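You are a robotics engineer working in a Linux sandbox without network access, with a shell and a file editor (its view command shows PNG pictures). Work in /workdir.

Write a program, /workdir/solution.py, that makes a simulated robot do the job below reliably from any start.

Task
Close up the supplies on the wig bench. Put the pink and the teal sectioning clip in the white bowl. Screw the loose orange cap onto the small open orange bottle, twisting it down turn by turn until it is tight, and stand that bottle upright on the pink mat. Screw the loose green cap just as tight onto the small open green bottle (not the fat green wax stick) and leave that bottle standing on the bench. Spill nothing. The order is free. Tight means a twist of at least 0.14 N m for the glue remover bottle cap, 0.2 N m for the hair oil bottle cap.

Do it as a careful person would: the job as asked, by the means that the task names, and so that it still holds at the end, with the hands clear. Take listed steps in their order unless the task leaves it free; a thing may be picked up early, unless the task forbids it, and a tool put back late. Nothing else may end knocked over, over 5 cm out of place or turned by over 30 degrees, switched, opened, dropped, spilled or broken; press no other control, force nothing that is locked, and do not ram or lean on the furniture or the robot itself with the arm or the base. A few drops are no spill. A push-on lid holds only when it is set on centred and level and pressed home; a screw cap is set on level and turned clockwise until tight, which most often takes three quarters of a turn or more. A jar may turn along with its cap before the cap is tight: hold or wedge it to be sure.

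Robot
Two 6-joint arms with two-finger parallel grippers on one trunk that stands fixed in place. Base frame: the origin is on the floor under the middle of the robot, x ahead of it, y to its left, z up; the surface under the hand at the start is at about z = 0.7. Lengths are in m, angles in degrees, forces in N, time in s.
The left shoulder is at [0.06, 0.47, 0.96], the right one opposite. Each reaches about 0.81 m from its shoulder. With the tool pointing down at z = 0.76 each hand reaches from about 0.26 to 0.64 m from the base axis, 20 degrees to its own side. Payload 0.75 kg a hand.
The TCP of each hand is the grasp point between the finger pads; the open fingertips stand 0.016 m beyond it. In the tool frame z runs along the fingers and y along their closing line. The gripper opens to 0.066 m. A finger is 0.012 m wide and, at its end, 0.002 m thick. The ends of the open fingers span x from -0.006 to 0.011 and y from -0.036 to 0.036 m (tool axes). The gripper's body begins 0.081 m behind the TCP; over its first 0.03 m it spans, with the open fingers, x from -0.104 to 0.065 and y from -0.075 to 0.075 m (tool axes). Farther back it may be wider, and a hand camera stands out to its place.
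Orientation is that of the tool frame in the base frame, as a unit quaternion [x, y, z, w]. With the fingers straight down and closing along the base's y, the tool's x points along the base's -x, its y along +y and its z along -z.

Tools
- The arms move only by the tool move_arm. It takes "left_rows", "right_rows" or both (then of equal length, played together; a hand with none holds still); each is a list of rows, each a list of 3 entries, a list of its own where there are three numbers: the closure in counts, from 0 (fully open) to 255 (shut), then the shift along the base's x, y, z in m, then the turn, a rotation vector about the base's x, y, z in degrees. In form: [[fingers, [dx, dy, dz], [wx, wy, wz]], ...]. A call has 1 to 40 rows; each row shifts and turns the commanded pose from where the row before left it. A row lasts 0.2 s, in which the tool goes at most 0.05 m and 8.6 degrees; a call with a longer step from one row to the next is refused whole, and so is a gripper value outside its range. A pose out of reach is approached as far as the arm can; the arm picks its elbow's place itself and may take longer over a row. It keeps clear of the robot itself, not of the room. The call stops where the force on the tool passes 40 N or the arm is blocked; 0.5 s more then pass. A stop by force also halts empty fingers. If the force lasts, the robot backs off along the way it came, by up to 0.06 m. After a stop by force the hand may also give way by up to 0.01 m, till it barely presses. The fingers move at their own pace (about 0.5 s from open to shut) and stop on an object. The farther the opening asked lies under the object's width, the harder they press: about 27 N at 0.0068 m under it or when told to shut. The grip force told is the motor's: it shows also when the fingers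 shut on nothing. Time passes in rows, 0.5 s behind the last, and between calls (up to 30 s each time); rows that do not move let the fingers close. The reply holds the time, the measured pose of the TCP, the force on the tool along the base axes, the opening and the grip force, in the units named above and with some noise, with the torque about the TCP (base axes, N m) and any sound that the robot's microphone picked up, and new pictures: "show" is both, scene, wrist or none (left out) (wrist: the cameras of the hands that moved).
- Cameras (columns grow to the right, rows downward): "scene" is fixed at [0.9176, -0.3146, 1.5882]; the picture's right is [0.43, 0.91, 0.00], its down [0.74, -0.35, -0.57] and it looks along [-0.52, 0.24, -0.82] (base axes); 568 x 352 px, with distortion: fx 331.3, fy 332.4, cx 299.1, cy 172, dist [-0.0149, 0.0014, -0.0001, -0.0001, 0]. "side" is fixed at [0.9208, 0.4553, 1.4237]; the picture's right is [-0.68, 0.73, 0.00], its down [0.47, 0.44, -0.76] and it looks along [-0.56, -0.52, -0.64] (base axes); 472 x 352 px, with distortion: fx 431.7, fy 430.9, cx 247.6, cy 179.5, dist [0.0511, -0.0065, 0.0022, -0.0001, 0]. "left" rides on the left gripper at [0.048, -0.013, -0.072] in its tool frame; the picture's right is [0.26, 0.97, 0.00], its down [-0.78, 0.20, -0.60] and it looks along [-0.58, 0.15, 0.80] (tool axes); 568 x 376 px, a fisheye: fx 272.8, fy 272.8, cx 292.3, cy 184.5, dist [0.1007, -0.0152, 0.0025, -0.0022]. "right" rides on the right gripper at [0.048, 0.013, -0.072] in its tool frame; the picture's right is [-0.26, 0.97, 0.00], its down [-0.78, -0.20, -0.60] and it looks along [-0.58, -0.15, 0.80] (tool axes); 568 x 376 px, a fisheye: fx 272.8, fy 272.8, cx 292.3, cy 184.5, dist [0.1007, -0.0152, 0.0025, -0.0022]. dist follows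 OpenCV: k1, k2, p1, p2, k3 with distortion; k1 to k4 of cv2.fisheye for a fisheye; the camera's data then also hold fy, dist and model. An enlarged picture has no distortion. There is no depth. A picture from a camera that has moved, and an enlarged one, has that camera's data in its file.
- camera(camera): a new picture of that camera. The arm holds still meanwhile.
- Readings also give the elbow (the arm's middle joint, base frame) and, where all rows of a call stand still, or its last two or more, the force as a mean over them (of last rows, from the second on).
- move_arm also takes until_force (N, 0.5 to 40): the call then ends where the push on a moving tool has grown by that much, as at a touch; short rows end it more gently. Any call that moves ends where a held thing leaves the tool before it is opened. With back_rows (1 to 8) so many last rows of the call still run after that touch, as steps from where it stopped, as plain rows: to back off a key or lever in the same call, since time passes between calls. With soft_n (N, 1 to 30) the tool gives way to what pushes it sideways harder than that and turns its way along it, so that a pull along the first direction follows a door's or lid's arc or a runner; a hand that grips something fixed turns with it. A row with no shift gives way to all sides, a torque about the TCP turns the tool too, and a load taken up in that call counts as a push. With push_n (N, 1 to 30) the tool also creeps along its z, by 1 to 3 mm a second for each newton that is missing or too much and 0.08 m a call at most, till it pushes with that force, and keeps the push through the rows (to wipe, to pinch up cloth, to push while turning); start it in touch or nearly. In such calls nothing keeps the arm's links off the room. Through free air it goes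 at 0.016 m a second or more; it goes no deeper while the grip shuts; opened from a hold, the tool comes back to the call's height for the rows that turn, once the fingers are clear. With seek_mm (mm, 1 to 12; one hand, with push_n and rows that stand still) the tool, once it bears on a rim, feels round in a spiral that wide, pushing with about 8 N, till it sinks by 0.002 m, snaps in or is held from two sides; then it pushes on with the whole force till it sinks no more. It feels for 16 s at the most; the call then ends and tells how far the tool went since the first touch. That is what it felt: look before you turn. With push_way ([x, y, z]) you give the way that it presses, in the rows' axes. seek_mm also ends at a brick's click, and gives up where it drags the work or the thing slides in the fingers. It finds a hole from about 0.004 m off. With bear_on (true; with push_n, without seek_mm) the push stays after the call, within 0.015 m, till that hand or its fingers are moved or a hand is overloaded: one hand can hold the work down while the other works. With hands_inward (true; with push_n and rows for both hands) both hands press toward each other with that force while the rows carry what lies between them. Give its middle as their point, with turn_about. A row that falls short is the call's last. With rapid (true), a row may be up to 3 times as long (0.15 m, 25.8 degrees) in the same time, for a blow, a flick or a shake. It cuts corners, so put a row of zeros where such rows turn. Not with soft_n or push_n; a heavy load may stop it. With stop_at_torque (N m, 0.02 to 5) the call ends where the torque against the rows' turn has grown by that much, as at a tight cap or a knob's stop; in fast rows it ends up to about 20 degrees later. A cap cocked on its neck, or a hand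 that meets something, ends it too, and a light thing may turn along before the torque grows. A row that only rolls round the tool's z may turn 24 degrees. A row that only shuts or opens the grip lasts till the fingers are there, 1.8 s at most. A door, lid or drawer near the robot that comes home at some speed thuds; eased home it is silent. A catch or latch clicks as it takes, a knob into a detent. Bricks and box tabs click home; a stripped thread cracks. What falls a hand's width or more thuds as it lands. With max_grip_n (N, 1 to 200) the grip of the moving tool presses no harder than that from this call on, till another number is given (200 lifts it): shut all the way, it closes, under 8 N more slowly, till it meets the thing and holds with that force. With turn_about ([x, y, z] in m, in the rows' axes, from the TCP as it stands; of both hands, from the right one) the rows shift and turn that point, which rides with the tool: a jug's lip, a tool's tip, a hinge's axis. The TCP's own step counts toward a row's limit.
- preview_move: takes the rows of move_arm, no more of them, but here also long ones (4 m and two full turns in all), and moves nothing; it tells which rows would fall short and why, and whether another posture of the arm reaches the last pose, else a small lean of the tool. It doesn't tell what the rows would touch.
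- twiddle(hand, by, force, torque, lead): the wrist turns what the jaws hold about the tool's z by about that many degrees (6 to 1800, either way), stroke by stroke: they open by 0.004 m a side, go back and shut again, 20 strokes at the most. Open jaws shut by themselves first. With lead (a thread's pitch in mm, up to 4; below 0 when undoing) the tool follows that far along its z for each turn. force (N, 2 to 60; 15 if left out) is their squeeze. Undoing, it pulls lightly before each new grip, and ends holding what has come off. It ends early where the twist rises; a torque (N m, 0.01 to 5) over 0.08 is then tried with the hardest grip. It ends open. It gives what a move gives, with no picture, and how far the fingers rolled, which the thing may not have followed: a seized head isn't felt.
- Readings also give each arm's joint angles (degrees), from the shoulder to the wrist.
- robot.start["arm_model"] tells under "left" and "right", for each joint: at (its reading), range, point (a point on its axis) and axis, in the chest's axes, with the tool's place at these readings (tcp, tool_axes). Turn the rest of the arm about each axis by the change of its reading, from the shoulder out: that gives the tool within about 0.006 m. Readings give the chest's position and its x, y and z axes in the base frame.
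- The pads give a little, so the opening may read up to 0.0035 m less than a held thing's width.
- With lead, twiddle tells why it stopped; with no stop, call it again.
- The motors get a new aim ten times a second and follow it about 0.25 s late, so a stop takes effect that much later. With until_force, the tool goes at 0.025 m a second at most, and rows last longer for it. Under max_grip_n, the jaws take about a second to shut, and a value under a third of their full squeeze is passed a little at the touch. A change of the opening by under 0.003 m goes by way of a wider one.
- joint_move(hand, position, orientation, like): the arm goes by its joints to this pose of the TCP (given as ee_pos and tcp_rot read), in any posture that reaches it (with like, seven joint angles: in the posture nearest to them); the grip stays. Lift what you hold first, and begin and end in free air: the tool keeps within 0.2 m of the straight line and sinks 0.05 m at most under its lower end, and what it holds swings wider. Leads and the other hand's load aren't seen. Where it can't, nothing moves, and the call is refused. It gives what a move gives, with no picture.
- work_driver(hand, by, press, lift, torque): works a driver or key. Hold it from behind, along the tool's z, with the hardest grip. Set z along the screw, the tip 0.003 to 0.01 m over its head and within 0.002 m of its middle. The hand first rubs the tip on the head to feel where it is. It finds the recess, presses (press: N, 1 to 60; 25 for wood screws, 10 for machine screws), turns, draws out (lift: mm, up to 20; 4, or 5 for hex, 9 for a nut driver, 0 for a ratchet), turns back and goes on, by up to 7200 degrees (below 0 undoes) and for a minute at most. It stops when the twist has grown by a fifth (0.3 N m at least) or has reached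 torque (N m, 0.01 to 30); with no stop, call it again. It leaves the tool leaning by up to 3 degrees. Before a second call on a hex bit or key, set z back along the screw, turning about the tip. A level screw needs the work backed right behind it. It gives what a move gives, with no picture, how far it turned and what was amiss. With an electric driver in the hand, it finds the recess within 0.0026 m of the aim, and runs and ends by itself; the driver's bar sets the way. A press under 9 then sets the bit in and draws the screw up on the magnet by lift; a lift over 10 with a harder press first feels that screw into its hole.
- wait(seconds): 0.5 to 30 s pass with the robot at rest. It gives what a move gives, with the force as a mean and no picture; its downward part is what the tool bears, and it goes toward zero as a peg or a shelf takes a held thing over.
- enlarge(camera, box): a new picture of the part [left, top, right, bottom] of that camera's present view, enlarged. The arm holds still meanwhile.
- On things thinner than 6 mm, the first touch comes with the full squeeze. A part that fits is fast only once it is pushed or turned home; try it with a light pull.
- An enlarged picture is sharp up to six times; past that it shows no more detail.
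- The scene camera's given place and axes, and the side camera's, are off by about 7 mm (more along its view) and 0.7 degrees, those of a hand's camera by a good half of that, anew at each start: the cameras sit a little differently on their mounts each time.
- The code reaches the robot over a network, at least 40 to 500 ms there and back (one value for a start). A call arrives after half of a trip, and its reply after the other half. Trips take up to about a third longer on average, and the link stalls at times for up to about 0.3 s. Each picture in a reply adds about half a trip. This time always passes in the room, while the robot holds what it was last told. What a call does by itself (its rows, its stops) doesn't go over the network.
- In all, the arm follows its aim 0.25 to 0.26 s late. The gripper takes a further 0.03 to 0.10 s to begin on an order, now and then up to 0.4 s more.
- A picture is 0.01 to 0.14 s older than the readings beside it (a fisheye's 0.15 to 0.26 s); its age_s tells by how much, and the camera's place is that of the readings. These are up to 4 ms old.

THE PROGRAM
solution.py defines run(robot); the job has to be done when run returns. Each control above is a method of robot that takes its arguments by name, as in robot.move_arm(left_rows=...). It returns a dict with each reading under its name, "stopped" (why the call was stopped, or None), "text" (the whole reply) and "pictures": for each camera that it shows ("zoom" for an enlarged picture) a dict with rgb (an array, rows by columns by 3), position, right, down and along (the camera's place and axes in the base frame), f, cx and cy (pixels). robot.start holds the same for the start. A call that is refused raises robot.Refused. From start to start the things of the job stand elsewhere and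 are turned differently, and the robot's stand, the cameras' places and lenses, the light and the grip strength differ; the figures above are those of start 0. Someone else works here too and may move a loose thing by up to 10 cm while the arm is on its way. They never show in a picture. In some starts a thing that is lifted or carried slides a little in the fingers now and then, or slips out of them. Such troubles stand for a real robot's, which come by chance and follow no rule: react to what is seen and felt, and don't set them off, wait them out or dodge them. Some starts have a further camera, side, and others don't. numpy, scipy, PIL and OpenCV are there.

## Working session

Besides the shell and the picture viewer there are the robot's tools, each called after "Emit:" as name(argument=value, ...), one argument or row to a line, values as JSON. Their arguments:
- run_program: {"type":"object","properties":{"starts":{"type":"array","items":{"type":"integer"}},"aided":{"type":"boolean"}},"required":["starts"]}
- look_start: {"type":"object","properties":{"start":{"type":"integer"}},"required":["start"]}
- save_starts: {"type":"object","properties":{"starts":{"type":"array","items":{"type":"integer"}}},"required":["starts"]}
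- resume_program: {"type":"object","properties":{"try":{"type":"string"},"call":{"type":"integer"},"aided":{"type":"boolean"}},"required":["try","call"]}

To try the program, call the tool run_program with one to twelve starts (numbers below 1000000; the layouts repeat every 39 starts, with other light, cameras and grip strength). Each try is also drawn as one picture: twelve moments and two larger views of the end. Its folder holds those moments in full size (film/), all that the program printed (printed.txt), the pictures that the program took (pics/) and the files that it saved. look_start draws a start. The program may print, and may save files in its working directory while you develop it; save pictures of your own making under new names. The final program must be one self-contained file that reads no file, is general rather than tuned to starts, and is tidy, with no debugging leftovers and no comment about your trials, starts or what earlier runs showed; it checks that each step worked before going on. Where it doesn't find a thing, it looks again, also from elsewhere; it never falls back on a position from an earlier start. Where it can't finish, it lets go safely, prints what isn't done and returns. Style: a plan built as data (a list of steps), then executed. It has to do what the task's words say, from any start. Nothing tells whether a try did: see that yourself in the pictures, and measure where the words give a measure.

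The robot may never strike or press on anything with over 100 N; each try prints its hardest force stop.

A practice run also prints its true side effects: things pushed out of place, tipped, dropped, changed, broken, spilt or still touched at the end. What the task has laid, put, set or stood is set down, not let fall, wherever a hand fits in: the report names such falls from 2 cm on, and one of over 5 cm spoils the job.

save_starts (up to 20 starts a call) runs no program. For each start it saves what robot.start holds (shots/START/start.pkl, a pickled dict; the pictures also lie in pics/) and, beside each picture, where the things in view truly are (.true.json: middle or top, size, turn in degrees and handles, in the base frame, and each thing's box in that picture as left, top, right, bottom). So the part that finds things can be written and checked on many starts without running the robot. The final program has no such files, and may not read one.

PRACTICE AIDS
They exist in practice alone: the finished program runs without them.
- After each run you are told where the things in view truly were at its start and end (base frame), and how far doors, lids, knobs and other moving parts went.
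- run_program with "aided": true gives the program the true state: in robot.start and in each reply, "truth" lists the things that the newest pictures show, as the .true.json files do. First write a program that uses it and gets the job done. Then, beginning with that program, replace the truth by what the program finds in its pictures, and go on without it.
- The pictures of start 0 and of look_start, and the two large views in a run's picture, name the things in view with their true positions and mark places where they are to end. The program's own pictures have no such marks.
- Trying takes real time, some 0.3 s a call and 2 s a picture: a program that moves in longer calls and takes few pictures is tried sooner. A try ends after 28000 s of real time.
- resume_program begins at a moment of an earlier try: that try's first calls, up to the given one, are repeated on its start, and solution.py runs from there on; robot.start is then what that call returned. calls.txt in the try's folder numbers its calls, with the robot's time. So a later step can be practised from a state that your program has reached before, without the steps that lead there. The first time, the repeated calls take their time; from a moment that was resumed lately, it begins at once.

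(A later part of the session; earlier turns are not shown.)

View /workdir/view/a.png

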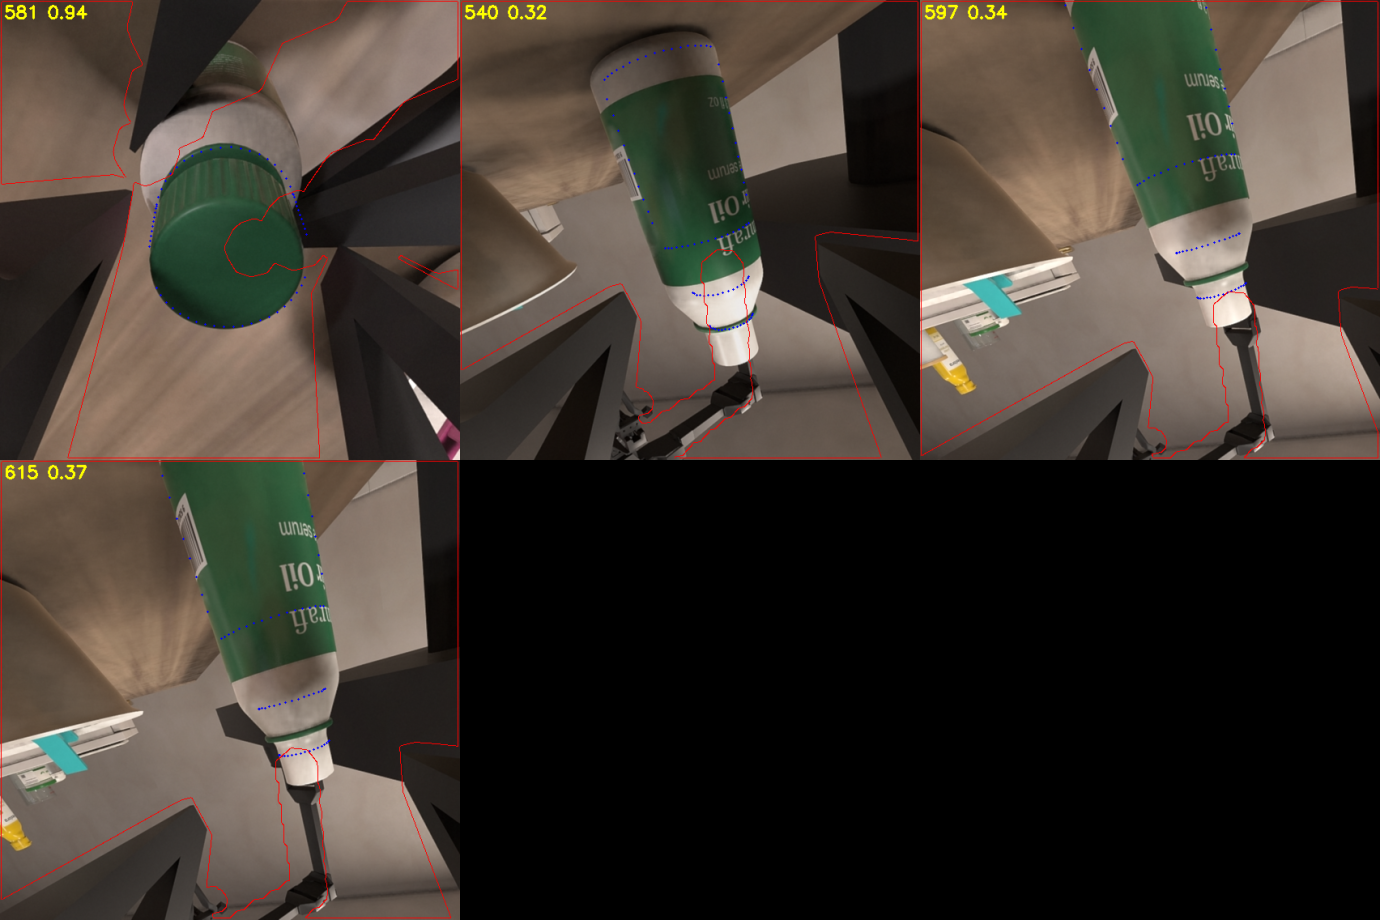

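```bash
cd /workdir && ls && wc -l src/* && cat src/10_base.py src/20_view.py src/30_bench.py
```

```text
__pycache__
cache
dev
exp
pics
runs
shots
solution.py
src
start0
view
  158 src/10_base.py
  275 src/20_view.py
  153 src/30_bench.py
  134 src/35_things.py
  310 src/40_arm.py
  176 src/50_eyes.py
  248 src/60_planner.py
  342 src/70_worker.py
   59 src/80_plan.py
 1855 total
"""Close up the supplies on the wig bench.

The job is built as a list of steps (make_plan) and then executed (run). The scene camera gives a
map of the bench top. Every picture of a hand camera is matched against that map, which tells where
the hand truly is; things are found by colour and measured by their outlines.
"""
import copy
import itertools
import re
from dataclasses import dataclass, replace
from typing import Callable

import cv2
import numpy as np
from scipy.optimize import least_squares
from scipy.spatial import cKDTree
from scipy.spatial.transform import Rotation

BENCH = 0.70
UP = np.array([0.0, 0.0, 1.0])

CAP_RADIUS, CAP_BORE, CAP_HEIGHT = 0.012, 0.0099, 0.016
BOTTLE_RADIUS, BOTTLE_HEIGHT = 0.0172, 0.093
LABEL_BOTTOM, LABEL_TOP = 0.009, 0.0562
COLLAR_RADIUS, COLLAR_HEIGHT = 0.0117, 0.0767
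NECK_RADIUS, NECK_FOOT, MOUTH_RADIUS = 0.0096, 0.0782, 0.0079
BOWL_RADIUS, BOWL_FOOT_RADIUS, BOWL_HEIGHT = 0.0655, 0.047, 0.057
CLIP_BACK_WIDTH, CLIP_HINGE = 0.013, np.array([-0.02, 0, 0])
# From a clip's handle to its tip: the place along it, the height of its back and the width of its underside.
CLIP_SECTIONS = [(-0.055, 0.0216, 0.014), (-0.026, 0.013, 0.0146), (-0.008, 0.013, 0.015), (0.0246, 0.0092, 0.011),
                 (0.0553, 0.0034, 0.0082)]
MAT_HEIGHT = 0.003
SEATED, SCREWED = 0.0835, 0.081  # height of the cap's rim on the bottle

FULL_OPENING = 0.066
FINGERTIP = 0.016


class Trouble(Exception):
    """A step did not work out; it may be tried again."""


# ---------------------------------------------------------------- geometry

def turn(vector):
    """Rotation matrix of a rotation vector in degrees."""
    return Rotation.from_rotvec(vector, degrees=True).as_matrix()


def turn_of(matrix):
    return Rotation.from_matrix(matrix).as_rotvec(degrees=True)


def about_y(angle):
    c, s = np.cos(np.radians(angle)), np.sin(np.radians(angle))
    return np.array([[c, 0, s], [0, 1, 0], [-s, 0, c]])


def about_z(angle):
    c, s = np.cos(np.radians(angle)), np.sin(np.radians(angle))
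    return np.array([[c, -s, 0], [s, c, 0], [0, 0, 1]])


def heading(angle):
    """Level unit vector(s) at an angle in degrees."""
    a = np.radians(angle)
    return np.stack([np.cos(a), np.sin(a), np.zeros_like(a)], -1)


def bearing(vector):
    return np.degrees(np.arctan2(vector[..., 1], vector[..., 0]))


def wrap(angle, period=360.0):
    return (angle + period / 2) % period - period / 2


def norm(vector):
    return np.linalg.norm(vector, axis=-1)


def unit(vector):
    return vector / (norm(vector)[..., None] + 1e-12)


def apart(a, b):
    """Distance seen from above."""
    return norm((a - b)[..., :2])


def over(point, height):
    """The point at that height over the bench."""
    return np.array([point[0], point[1], BENCH + height])


def tilt_of(axis):
    return np.degrees(np.arccos(np.clip(axis[2], -1, 1)))


def first(entry):
    return entry[0]


def lattice(*axes):
    return np.array(list(itertools.product(*axes)), float)


def span(half, step):
    return np.arange(-half, half + step / 2, step)


def ring(radius, heights, angles=range(0, 360, 30)):
    return np.array([radius * heading(float(angle)) + height * UP for angle in angles for height in heights])


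def filled(corners):
    """Points all through the convex body with these corners."""
    starts, ends = np.triu_indices(len(corners), 1)
    return np.linspace(corners[starts], corners[ends], 7).reshape(-1, 3)


@dataclass(eq=False)
class Pose:
    p: np.ndarray
    R: np.ndarray

    def __matmul__(self, other):
        return Pose(self.p + self.R @ other.p, self.R @ other.R)

    def __call__(self, points):
        return self.p + np.asarray(points) @ self.R.T

    def inverse(self):
        return Pose(-self.R.T @ self.p, self.R.T)

    def shifted(self, shift):
        return Pose(self.p + shift, self.R)

    def nudged(self, change):
        """Shifted by change[:3] (mm) and turned by change[3:] (degrees)."""
        return Pose(self.p + change[:3] / 1000, turn(change[3:]) @ self.R)

    def change_to(self, other):
        return np.r_[1000 * (other.p - self.p), turn_of(other.R @ self.R.T)]

    def along(self, distance):
        """Shifted along its own z."""
        return self.shifted(distance * self.R[:, 2])

    def rolled(self, angle):
        """Turned about its own z."""
        return Pose(self.p, self.R @ about_z(angle))


def upright(point, yaw=0.0):
    return Pose(np.array(point, float), about_z(yaw))


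# ---------------------------------------------------------------- pictures

WOOD_CHROMA = np.array([0.13, -0.11], np.float32)
# Hue angle, its tolerance and the least saturation, in the plane of log(R/G) and log(B/G).
HUES = {"orange": (298, 18, 0.38), "green": (214, 18, 0.19), "teal": (178, 17, 0.16), "pink": (27, 22, 0.22)}


def blur(image, sigma):
    return cv2.GaussianBlur(image, (0, 0), sigma)


def shrink(image, factor):
    return image if factor == 1 else cv2.resize(image, None, fx=1 / factor, fy=1 / factor, interpolation=cv2.INTER_AREA)


def erode(mask, size):
    return cv2.erode(mask.astype(np.uint8), np.ones((size, size), np.uint8)) > 0


def dilate(mask, size):
    return ~erode(mask == 0, size)


def opened(mask, size):
    return cv2.morphologyEx(mask.astype(np.uint8), cv2.MORPH_OPEN, np.ones((size, size), np.uint8))


def patches(mask):
    """Numbers the connected patches of a mask from 1 on."""
    return cv2.connectedComponents(mask.astype(np.uint8))[1]


def pick(image, pixels):
    """The image's values at fractional pixels; zero outside it."""
    flat = pixels.reshape(-1, 2).astype(np.float32)
    padded = np.resize(flat, (len(flat) // 512 + 1, 512, 2))
    values = cv2.remap(image, padded, None, cv2.INTER_LINEAR)
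    return values.reshape((-1,) + image.shape[2:])[:len(flat)].reshape(pixels.shape[:-1] + image.shape[2:])


class View:
    """A picture with its camera. `free` is 1 where the robot does not hide the scene."""

    def __init__(self, picture, camera=None):
        self.camera = camera
        axes = np.array([picture["right"], picture["down"], picture["along"]], float).T
        self.pose = Pose(np.array(picture["position"], float), Rotation.from_matrix(axes).as_matrix())
        self.focal = np.array([picture["f"], picture.get("fy", picture["f"])])
        self.centre = np.array([picture["cx"], picture["cy"]])
        self.model, self.dist = picture.get("model"), picture.get("dist")
        self.rgb = np.asarray(picture["rgb"])
        red, green, blue = cv2.split(np.log(blur(self.rgb.astype(np.float32), 0.6) + 20))
        self.tones = cv2.merge([(red + green + blue) / 3, red - green, blue - green])
        self.wood = np.array([5.0, *WOOD_CHROMA], np.float32)
        self.free = np.zeros(self.rgb.shape[:2], np.float32)
        self.free[2:-2, 2:-2] = 1
        if self.model == "fisheye":
            rows, columns = np.indices(self.free.shape)
            self.free[np.hypot(columns - self.centre[0], rows - self.centre[1]) > 1.15 * self.focal[0]] = 0

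    def project(self, points):
        local = (points - self.pose.p) @ self.pose.R
        k = self.dist
        if self.model == "fisheye":
            radius = np.hypot(local[..., 0], local[..., 1]) + 1e-12
            angle = np.minimum(np.arctan2(radius, local[..., 2]), 1.5)
            flat = local[..., :2] * (angle * np.polyval([*k[::-1], 1], angle ** 2) / radius)[..., None]
        else:
            flat = np.clip(local[..., :2] / np.maximum(local[..., 2:], 1e-3), -20, 20)
            if k is not None:
                x, y = flat[..., 0], flat[..., 1]
                square = np.minimum(x * x + y * y, 2)
                gain = np.polyval([k[4], k[1], k[0], 1], square)
                flat = np.stack([x * gain + 2 * k[2] * x * y + k[3] * (square + 2 * x * x),
                                 y * gain + 2 * k[3] * x * y + k[2] * (square + 2 * y * y)], -1)
        return flat * self.focal + self.centre

    def scale(self, point):
        """Pixels per metre at that point."""
        return self.focal[0] / norm(point - self.pose.p)

    def sees(self, points):
        return pick(self.free, self.project(points)) > 0.99

    def hide(self, points, margin=0.0):
        """Marks the convex body round these points as hiding the scene."""
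        points = points[(points - self.pose.p) @ self.pose.R[:, 2] > 0.005]
        if len(points) > 2:
            hull = cv2.convexHull(np.round(self.project(points)).astype(np.int32))
            cv2.fillConvexPoly(self.free, hull, 0)
            cv2.polylines(self.free, [hull], True, 0, 1 + int(2 * margin * self.scale(points.mean(0))))

    def without(self, things, margin=0.003):
        view = copy.copy(self)
        view.free = self.free.copy()
        for thing in things:
            view.hide(thing.points(), margin)
        return view

    def unmasked(self):
        view = copy.copy(self)
        view.free = np.pad(np.ones_like(self.free[2:-2, 2:-2]), 2)
        return view

    def strength(self, colour):
        """How much of that colour each pixel has."""
        light = self.tones[..., 0] - self.wood[0]
        if colour in ("light", "dark"):
            return light if colour == "light" else -light
        chroma = self.tones[..., 1:] - self.wood[1:] + WOOD_CHROMA
        along, across = (chroma @ heading(HUES[colour][0] + a)[:2].astype(np.float32) for a in (0, 90))
        return np.maximum(along - 0.5 * np.abs(across), 0)

    def mask(self, colour):
        """1 where a pixel has that colour, else 0."""
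        light = self.tones[..., 0] - self.wood[0]
        chroma = self.tones[..., 1:] - self.wood[1:] + WOOD_CHROMA
        if colour == "white":
            found = (norm(chroma) < 0.1) & (light > -0.15)
        elif colour == "wood":
            found = (norm(chroma - WOOD_CHROMA) < 0.085) & (light > -0.5)
        elif colour == "plain":
            found = self.mask("white") + self.mask("wood") > 0
        else:
            hue, tolerance, saturation = HUES[colour]
            found = (np.abs(wrap(bearing(chroma) - hue)) < tolerance) & (norm(chroma) > saturation)
        return found.astype(np.float32)


# ---------------------------------------------------------------- outlines
# An outline is a list of (points, tangents, outward directions, colour inside), in the thing's frame.

def arc(radius, height, angles, colour, outward=None):
    radial = heading(angles)
    out = radial if outward is None else np.broadcast_to(outward, radial.shape)
    return radius * radial + height * UP, heading(angles + 90), out, colour


def segment(start, end, outward, colour, count=10):
    points = np.linspace(start, end, count)
    return points, np.broadcast_to(unit(points[-1] - points[0]), points.shape), \
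        np.broadcast_to(outward, points.shape), colour


def flanks(radius, bottom, top, eye, colour):
    """The two sides of an upright cylinder as the eye sees them."""
    half = np.degrees(np.arccos(min(radius / norm(eye[:2]), 1)))
    sides = heading(bearing(eye) + np.array([-half, half]))
    return [segment(radius * side + bottom * UP, radius * side + top * UP, side, colour) for side in sides]


def cap_outline(colour, eye):
    near, around = bearing(eye) + np.linspace(-75, 75, 21), np.arange(0.0, 360, 12)
    return [arc(CAP_RADIUS - 0.0003, CAP_HEIGHT - 0.0002, near + (180 if eye[2] > CAP_HEIGHT else 0), colour, UP),
            *flanks(CAP_RADIUS, 0.001, CAP_HEIGHT - 0.001, eye, colour),
            arc(CAP_RADIUS, 0, near + (0 if eye[2] > 0 else 180), colour, -UP),
            *([arc(CAP_BORE, 0, around, "light", -heading(around))] if eye[2] < 0 else [])]


def body_outline(colour, eye):
    near = bearing(eye) + np.linspace(-60, 60, 17)
    return [arc(BOTTLE_RADIUS, LABEL_BOTTOM, near, colour, -UP), arc(BOTTLE_RADIUS, LABEL_TOP, near, colour, UP),
            *flanks(BOTTLE_RADIUS, LABEL_BOTTOM + 0.003, LABEL_TOP - 0.008, eye, colour),
            arc(COLLAR_RADIUS, COLLAR_HEIGHT, bearing(eye) + np.linspace(-75, 75, 17), colour,
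                UP if eye[2] < COLLAR_HEIGHT else -UP)]


def bottle_outline(colour, eye):
    near, around = bearing(eye) + np.linspace(-75, 75, 17), np.arange(0.0, 360, 12)
    if eye[2] < COLLAR_HEIGHT:
        return body_outline(colour, eye) + [arc(NECK_RADIUS, BOTTLE_HEIGHT, near, "light", UP)]
    return body_outline(colour, eye) + [arc(NECK_RADIUS, NECK_FOOT, near, colour, UP),
                                        arc(MOUTH_RADIUS, BOTTLE_HEIGHT, around, "light", -heading(around))]


def closed_outline(colour, eye):
    cap = cap_outline(colour, eye - SCREWED * UP)
    return body_outline(colour, eye) + [(points + SCREWED * UP, *rest) for points, *rest in cap[:3]]


def bowl_outline(colour, eye):
    return [arc(BOWL_RADIUS, BOWL_HEIGHT - 0.0005, np.arange(0.0, 360, 5), "light")]


def clip_corners(side):
    """The upper and the lower edge of one side of a clip."""
    x, height, width = np.transpose(CLIP_SECTIONS)
    return np.c_[x, np.full_like(x, side * CLIP_BACK_WIDTH / 2), height], np.c_[x, side * width / 2, np.zeros_like(x)]


def clip_outline(colour, eye):
    parts = []
    for side in (-1, 1):
        upper, lower = clip_corners(side)
        spread = [side * (edge - eye)[:, 1:2] / (eye - edge)[:, 2:] for edge in (upper, lower)]
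        rim = np.where(spread[0] > spread[1], upper, lower)
        parts += [segment(start, end, [0, side, 0], colour, 5) for start, end in zip(rim, rim[1:])]
    for index, end in ((0, -1), (-1, 1)):
        x, _, z = (upper if end * (upper[index, 0] - eye[0]) > 0 else lower)[index]
        parts.append(segment([x, -0.004, z], [x, 0.004, z], [end, 0, 0], colour, 6))
    return parts


FINGER_EDGES = [((0.0094, 0.0031, 0.0135), (0.0131, 0.0099, -0.0040), (1, 0, 0)),
                ((0.0070, -0.0005, 0.0158), (0.0, -0.0005, 0.0158), (0, -1, 0)),
                ((-0.0014, -0.0002, 0.0135), (-0.0098, 0.0021, -0.0100), (0, -1, 0))]


def finger_outline(colour, eye):
    """The ends of the fully open fingers."""
    inner = np.array([0, FULL_OPENING / 2, 0])
    return [segment((start + inner) * side, (end + inner) * side, outward * side, colour)
            for start, end, outward in np.array(FINGER_EDGES) for side in ([1, 1, 1], [1, -1, 1])]


def find_edges(view, outline, pose, reach, channels):
    """For each visible outline point: the point, the edge's pixel near it, its normal and its contrast."""
    found = []
    for points, tangents, outward, colour in outline:
        if colour not in channels:
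            channels[colour] = blur(view.strength(colour), 0.8)
        pixels = view.project(pose(points))
        normals = unit(view.project(pose(points + 1e-4 * tangents)) - pixels)[:, ::-1] * [1, -1]
        normals *= np.sign(((view.project(pose(points + 1e-4 * outward)) - pixels) * normals).sum(1))[:, None]
        half = max(reach * view.scale(pose.p), 2.5)
        steps = span(half, 0.25)
        line = pixels[:, None] + steps[:, None] * normals[:, None]
        inside, outside = (pick(channels[colour], line + side * normals[:, None]) for side in (-1.5, 1.5))
        fall = inside - outside
        best = (fall * (1 - 0.4 * (steps / half) ** 2)).argmax(1)
        index = np.arange(len(points))
        seen = pick(view.free, pixels) > 0.99
        found.append([part[seen] for part in (points, line[index, best], normals, fall[index, best])])
    return [np.concatenate(part) for part in zip(*found)]


def search_outline(view, outline, pose, leeway):
    """The shift (mm), within twice the leeway, that gives the outline the most contrast."""
    shares = lattice(*[np.linspace(-1, 1, 2 * int(way) + 1) * (way >= 1) for way in leeway])
    shifts, contrast = 2 * shares * leeway, np.zeros(len(shares))
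    for points, _, outward, colour in outline:
        channel = blur(view.strength(colour), max(0.0005 * view.scale(pose.p), 0.8))
        inner, outer = (view.project(pose(points + side * outward) + shifts[:, None] / 1000) for side in (-0.0012, 0.0012))
        fall = np.clip(pick(channel, inner) - pick(channel, outer), -0.3, 0.3)
        contrast += (fall * pick(view.free, outer) * view.sees(pose(points))).sum(1)
    return shifts[np.argmax(contrast * (1 - 0.1 * norm(shares) ** 2))]


def fit_outline(view, outline, colour, pose, leeway, tolerance=0.0006):
    """Moves the pose, within its leeway (mm and degrees), till the outline lies on the picture's edges.

    The edges may all lie a little outside or inside. Returns the pose and the share of the outline found.
    """
    leeway, channels, support = np.maximum(leeway, 1e-3), {}, 0.0
    shift = search_outline(view, outline(colour, pose.inverse()(view.pose.p)), pose, leeway[:3])
    slack = max(tolerance / 2 * view.scale(pose.p), 0.6)
    x = np.r_[shift / leeway[:3], np.zeros(4)]
    for share in (1, 0.6, 0.35, 0.2, 0.2):
        now = pose.nudged(x[:6] * leeway)
        points, edges, normals, contrast = find_edges(
            view, outline(colour, now.inverse()(view.pose.p)), now, 0.004 * share, channels)
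        weight = np.clip((contrast - 0.02) / 0.05, 0, 1)
        if weight.sum() < 8:
            return pose, 0.0

        def misses(y):
            return ((view.project(pose.nudged(y[:6] * leeway)(points)) - edges) * normals).sum(1) / slack + 0.3 * y[6]

        for softness in (6, 3, 1.5) if share > 0.5 else (2, 1):
            trust = 0.5 * np.sqrt(weight / (1 + (misses(x) / softness / max(1, 4 * share)) ** 2))
            x = least_squares(lambda y: np.r_[trust * misses(y), y], x, method="lm", max_nfev=30).x
        support = np.mean(weight * (np.abs(misses(x)) < 2))
    return pose.nudged(x[:6] * leeway), support


# ---------------------------------------------------------------- the bench map

CELL = 0.0015
LEVELS = (8, 4, 2, 1)
TALLEST = 0.13
TRUNK_FRONT, TRUNK_TOP, TRUNK_MARGIN = 0.161, 0.821, 0.017


def texture(tones, valid):
    """Band-passed tones of even contrast."""
    weight = valid.astype(np.float32)[..., None]
    fine, coarse = (blur(tones * weight, s) / (blur(weight, s)[..., None] + 1e-4) for s in (1.2, 3.6))
    band = (fine - coarse) * weight
    power = blur((band * band).sum(2), 3.6) / (blur(weight, 3.6) + 1e-4)
    return band / np.sqrt(power + 1.5e-5)[..., None]


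class Bench:
    """The bench top as seen from above: its texture, its extent, and what lies and stands on it."""

    def __init__(self):
        x, y = np.meshgrid(0.11 + CELL * np.arange(544), -0.84 + CELL * np.arange(1120), indexing="ij")
        points = np.dstack([x, y, np.full_like(x, BENCH)]).astype(np.float32)
        self.points = {level: shrink(points, level) for level in LEVELS}
        self.total = {level: np.zeros_like(self.points[level]) for level in LEVELS}
        self.weight = {level: np.zeros_like(self.points[level][..., :1]) for level in LEVELS}
        self.ground = self.points[4]
        self.heights = np.full(self.ground.shape[:2], TALLEST, np.float32)
        self.top = np.zeros(self.heights.shape, np.uint8)
        self.votes = {name: np.zeros_like(self.heights) for name in ("all", "plain", "pink", "cord")}

    def flatten(self, view, level, window):
        """The view's tones on a window of the map, and where they are valid."""
        finer = max(level // 2, 1)
        points = self.points[finer][tuple(slice(a // finer, b // finer) for a, b in window)]
        pixels = view.project(points).astype(np.float32)
        steep = apart(points, view.pose.p) < 3 * (view.pose.p[2] - BENCH)
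        tones, free = (cv2.remap(image, pixels, None, cv2.INTER_LINEAR) for image in (view.tones, view.free))
        return shrink(tones, level // finer), shrink(free * steep, level // finer) > 0.99

    def window(self, view):
        """The rows and columns of the map that the view shows, or None."""
        whole = [(0, size) for size in self.points[1].shape[:2]]
        cells = np.argwhere(self.flatten(view, 8, whole)[1]) * 8
        if len(cells) < 30:
            return None
        return [(max(low - 16, 0), min(high + 24, size)) for low, high, (_, size) in zip(cells.min(0), cells.max(0), whole)]

    def wood_tone(self, view, middle):
        points = self.ground[(apart(self.ground, middle) < 0.3) & view.sees(self.ground)]
        tones = pick(view.tones, view.project(points))
        tones = tones[tones[:, 0] > 4.4]
        return np.median(tones, 0) if len(tones) > 100 else view.wood

    def add(self, view):
        """Takes the view's texture into the map; bare wood counts most."""
        window = self.window(view)
        for level in LEVELS if window else ():
            tones, valid = self.flatten(view, level, window)
            wooden = (norm(tones[..., 1:] - view.wood[1:]) < 0.06) & (np.abs(tones[..., 0] - view.wood[0]) < 0.3)
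            weight = (valid * (0.2 + blur(wooden.astype(np.float32), 3) ** 2))[..., None]
            part = tuple(slice(a // level, b // level) for a, b in window)
            self.total[level][part] += weight * texture(tones, valid)
            self.weight[level][part] += weight

    def register(self, view):
        """Corrects the view's pose by matching it to the map. Returns the share and the points that match."""
        window, start, share, matched = self.window(view), view.pose, 0.0, None
        prior = np.diag(1 / np.square([20, 20, 20, 4, 4, 4]))
        for level, rounds in zip(LEVELS, (7, 4, 4, 3) if window else ()):
            part = tuple(slice(a // level, b // level) for a, b in window)
            known = self.weight[level][part][..., 0] > 0
            mapped = self.total[level][part] / (self.weight[level][part] + 1e-6)
            mapped /= np.sqrt(blur((mapped ** 2).sum(2), 4) + 0.05)[..., None]
            for _ in range(rounds):
                tones, valid = self.flatten(view, level, window)
                valid &= known
                shown = texture(tones, valid)
                both, old, new = (blur(a.sum(2) * valid, 4) for a in (mapped * shown, mapped ** 2, shown ** 2))
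                alike = np.clip(both / np.sqrt(old * new + 1e-4) + (0.5 if level == 8 else 0), 0, 1)
                weight = (alike if level == 8 else alike ** 2 / (1.1 - alike)) * erode(valid, 5) / 60
                used = weight > 3e-4
                rays = (self.points[level][part][used] - view.pose.p)[:, None]
                dx, dy = (slope[used] for slope in np.gradient((mapped + shown) / 2, CELL * level, axis=(0, 1)))
                shift = np.stack([dx, dy, -(dx * rays[..., 0] + dy * rays[..., 1]) / rays[..., 2]], -1)
                jacobian = np.concatenate([shift / 1000, np.radians(np.cross(rays, shift))], -1).reshape(-1, 6)
                weighted = jacobian.T * np.repeat(weight[used], 3)
                so_far = start.change_to(view.pose)
                view.pose = view.pose.nudged(np.linalg.solve(
                    weighted @ jacobian + prior, weighted @ (shown - mapped)[used].ravel() - prior @ so_far))
            share = np.sum(valid & (alike > 0.6)) / max(valid.sum(), 3000)
            matched = self.points[level][part][erode(valid & (alike > 0.5), 21)]
        return share, matched

    def extend(self, points):
        """Notes that these points lie on the bench top, which is convex."""
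        cells = np.r_[np.argwhere(self.top)[:, ::-1], self.cells(points)].astype(np.int32)
        if len(cells):
            cv2.fillConvexPoly(self.top, cv2.convexHull(cells), 1)

    def learn(self, view, things):
        """Notes what else than these things the view shows. What it looks through, to wood or mat, is free."""
        view = view.without(things)
        clear = erode((view.mask("wood") + opened(view.mask("pink"), 15)) * view.free, 3).astype(np.float32)
        for height in np.arange(0, TALLEST, 0.01):
            unsure = self.heights > height
            through = pick(clear, view.project(self.ground[unsure] + (height + 0.003) * UP)) > 0.99
            self.heights[unsure] = np.where(through, height, self.heights[unsure])
        for thing in things:
            self.heights[apart(self.ground, thing.pose.p) < thing.shape.radius + 0.025] = 0
        pixels = view.project(self.points[2] + 0.003 * UP)
        seen = shrink(pick(view.free, pixels), 2) > 0.99
        seen &= apart(self.ground, view.pose.p) < 1.7 * (view.pose.p[2] - BENCH)
        weight = seen / np.maximum(norm(self.ground - view.pose.p), 0.2) ** 2
        lines = cv2.morphologyEx(pick(view.strength("dark"), pixels), cv2.MORPH_TOPHAT, np.ones((5, 5), np.uint8))
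        lines = (lines > 0.3) & erode(pick(view.free, pixels) > 0.99, 3)
        shares = {"all": np.ones_like(lines), "cord": dilate(lines, 3),
                  **{colour: pick(view.mask(colour), pixels) for colour in ("plain", "pink")}}
        for name, votes in self.votes.items():
            votes += weight * shrink(shares[name].astype(np.float32), 2) - 0.2 * seen * votes

    def cells(self, points):
        """Where points lie on `ground`, as pixels."""
        return (points - self.ground[0, 0])[..., 1::-1] / (4 * CELL)

    def corded(self):
        return self.votes["cord"] > 0.35 * self.votes["all"]

    def covered(self):
        return (self.votes["plain"] < 0.6 * self.votes["all"]) | self.corded()

    def tall_points(self):
        tall = np.where(self.ground[..., 0] < TRUNK_FRONT, TALLEST, self.heights * opened(self.heights > 0.025, 2))
        return np.concatenate([self.ground[tall > height] + height * UP for height in np.arange(0.005, TALLEST, 0.02)])

    def low_points(self):
        return self.ground[self.covered()] + 0.003 * UP

    def depth(self, region):
        """How far each cell lies inside the region."""
        return 4 * CELL * cv2.distanceTransform(np.pad(region, 1).astype(np.uint8), cv2.DIST_L2, 5)[1:-1, 1:-1]

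    def bare(self):
        """For each cell, the radius of the bare bench round it."""
        return np.minimum(self.depth(~self.covered()), self.depth(self.top) - 0.01)

    def mat(self):
        """For each cell, how far it lies inside the mat, the largest pink patch."""
        depth = self.depth(self.votes["pink"] > 0.5 * self.votes["all"])
        labels = patches(depth > 0.026)
        return depth * (labels == 1 + np.bincount(labels.ravel(), minlength=2)[1:].argmax())
```

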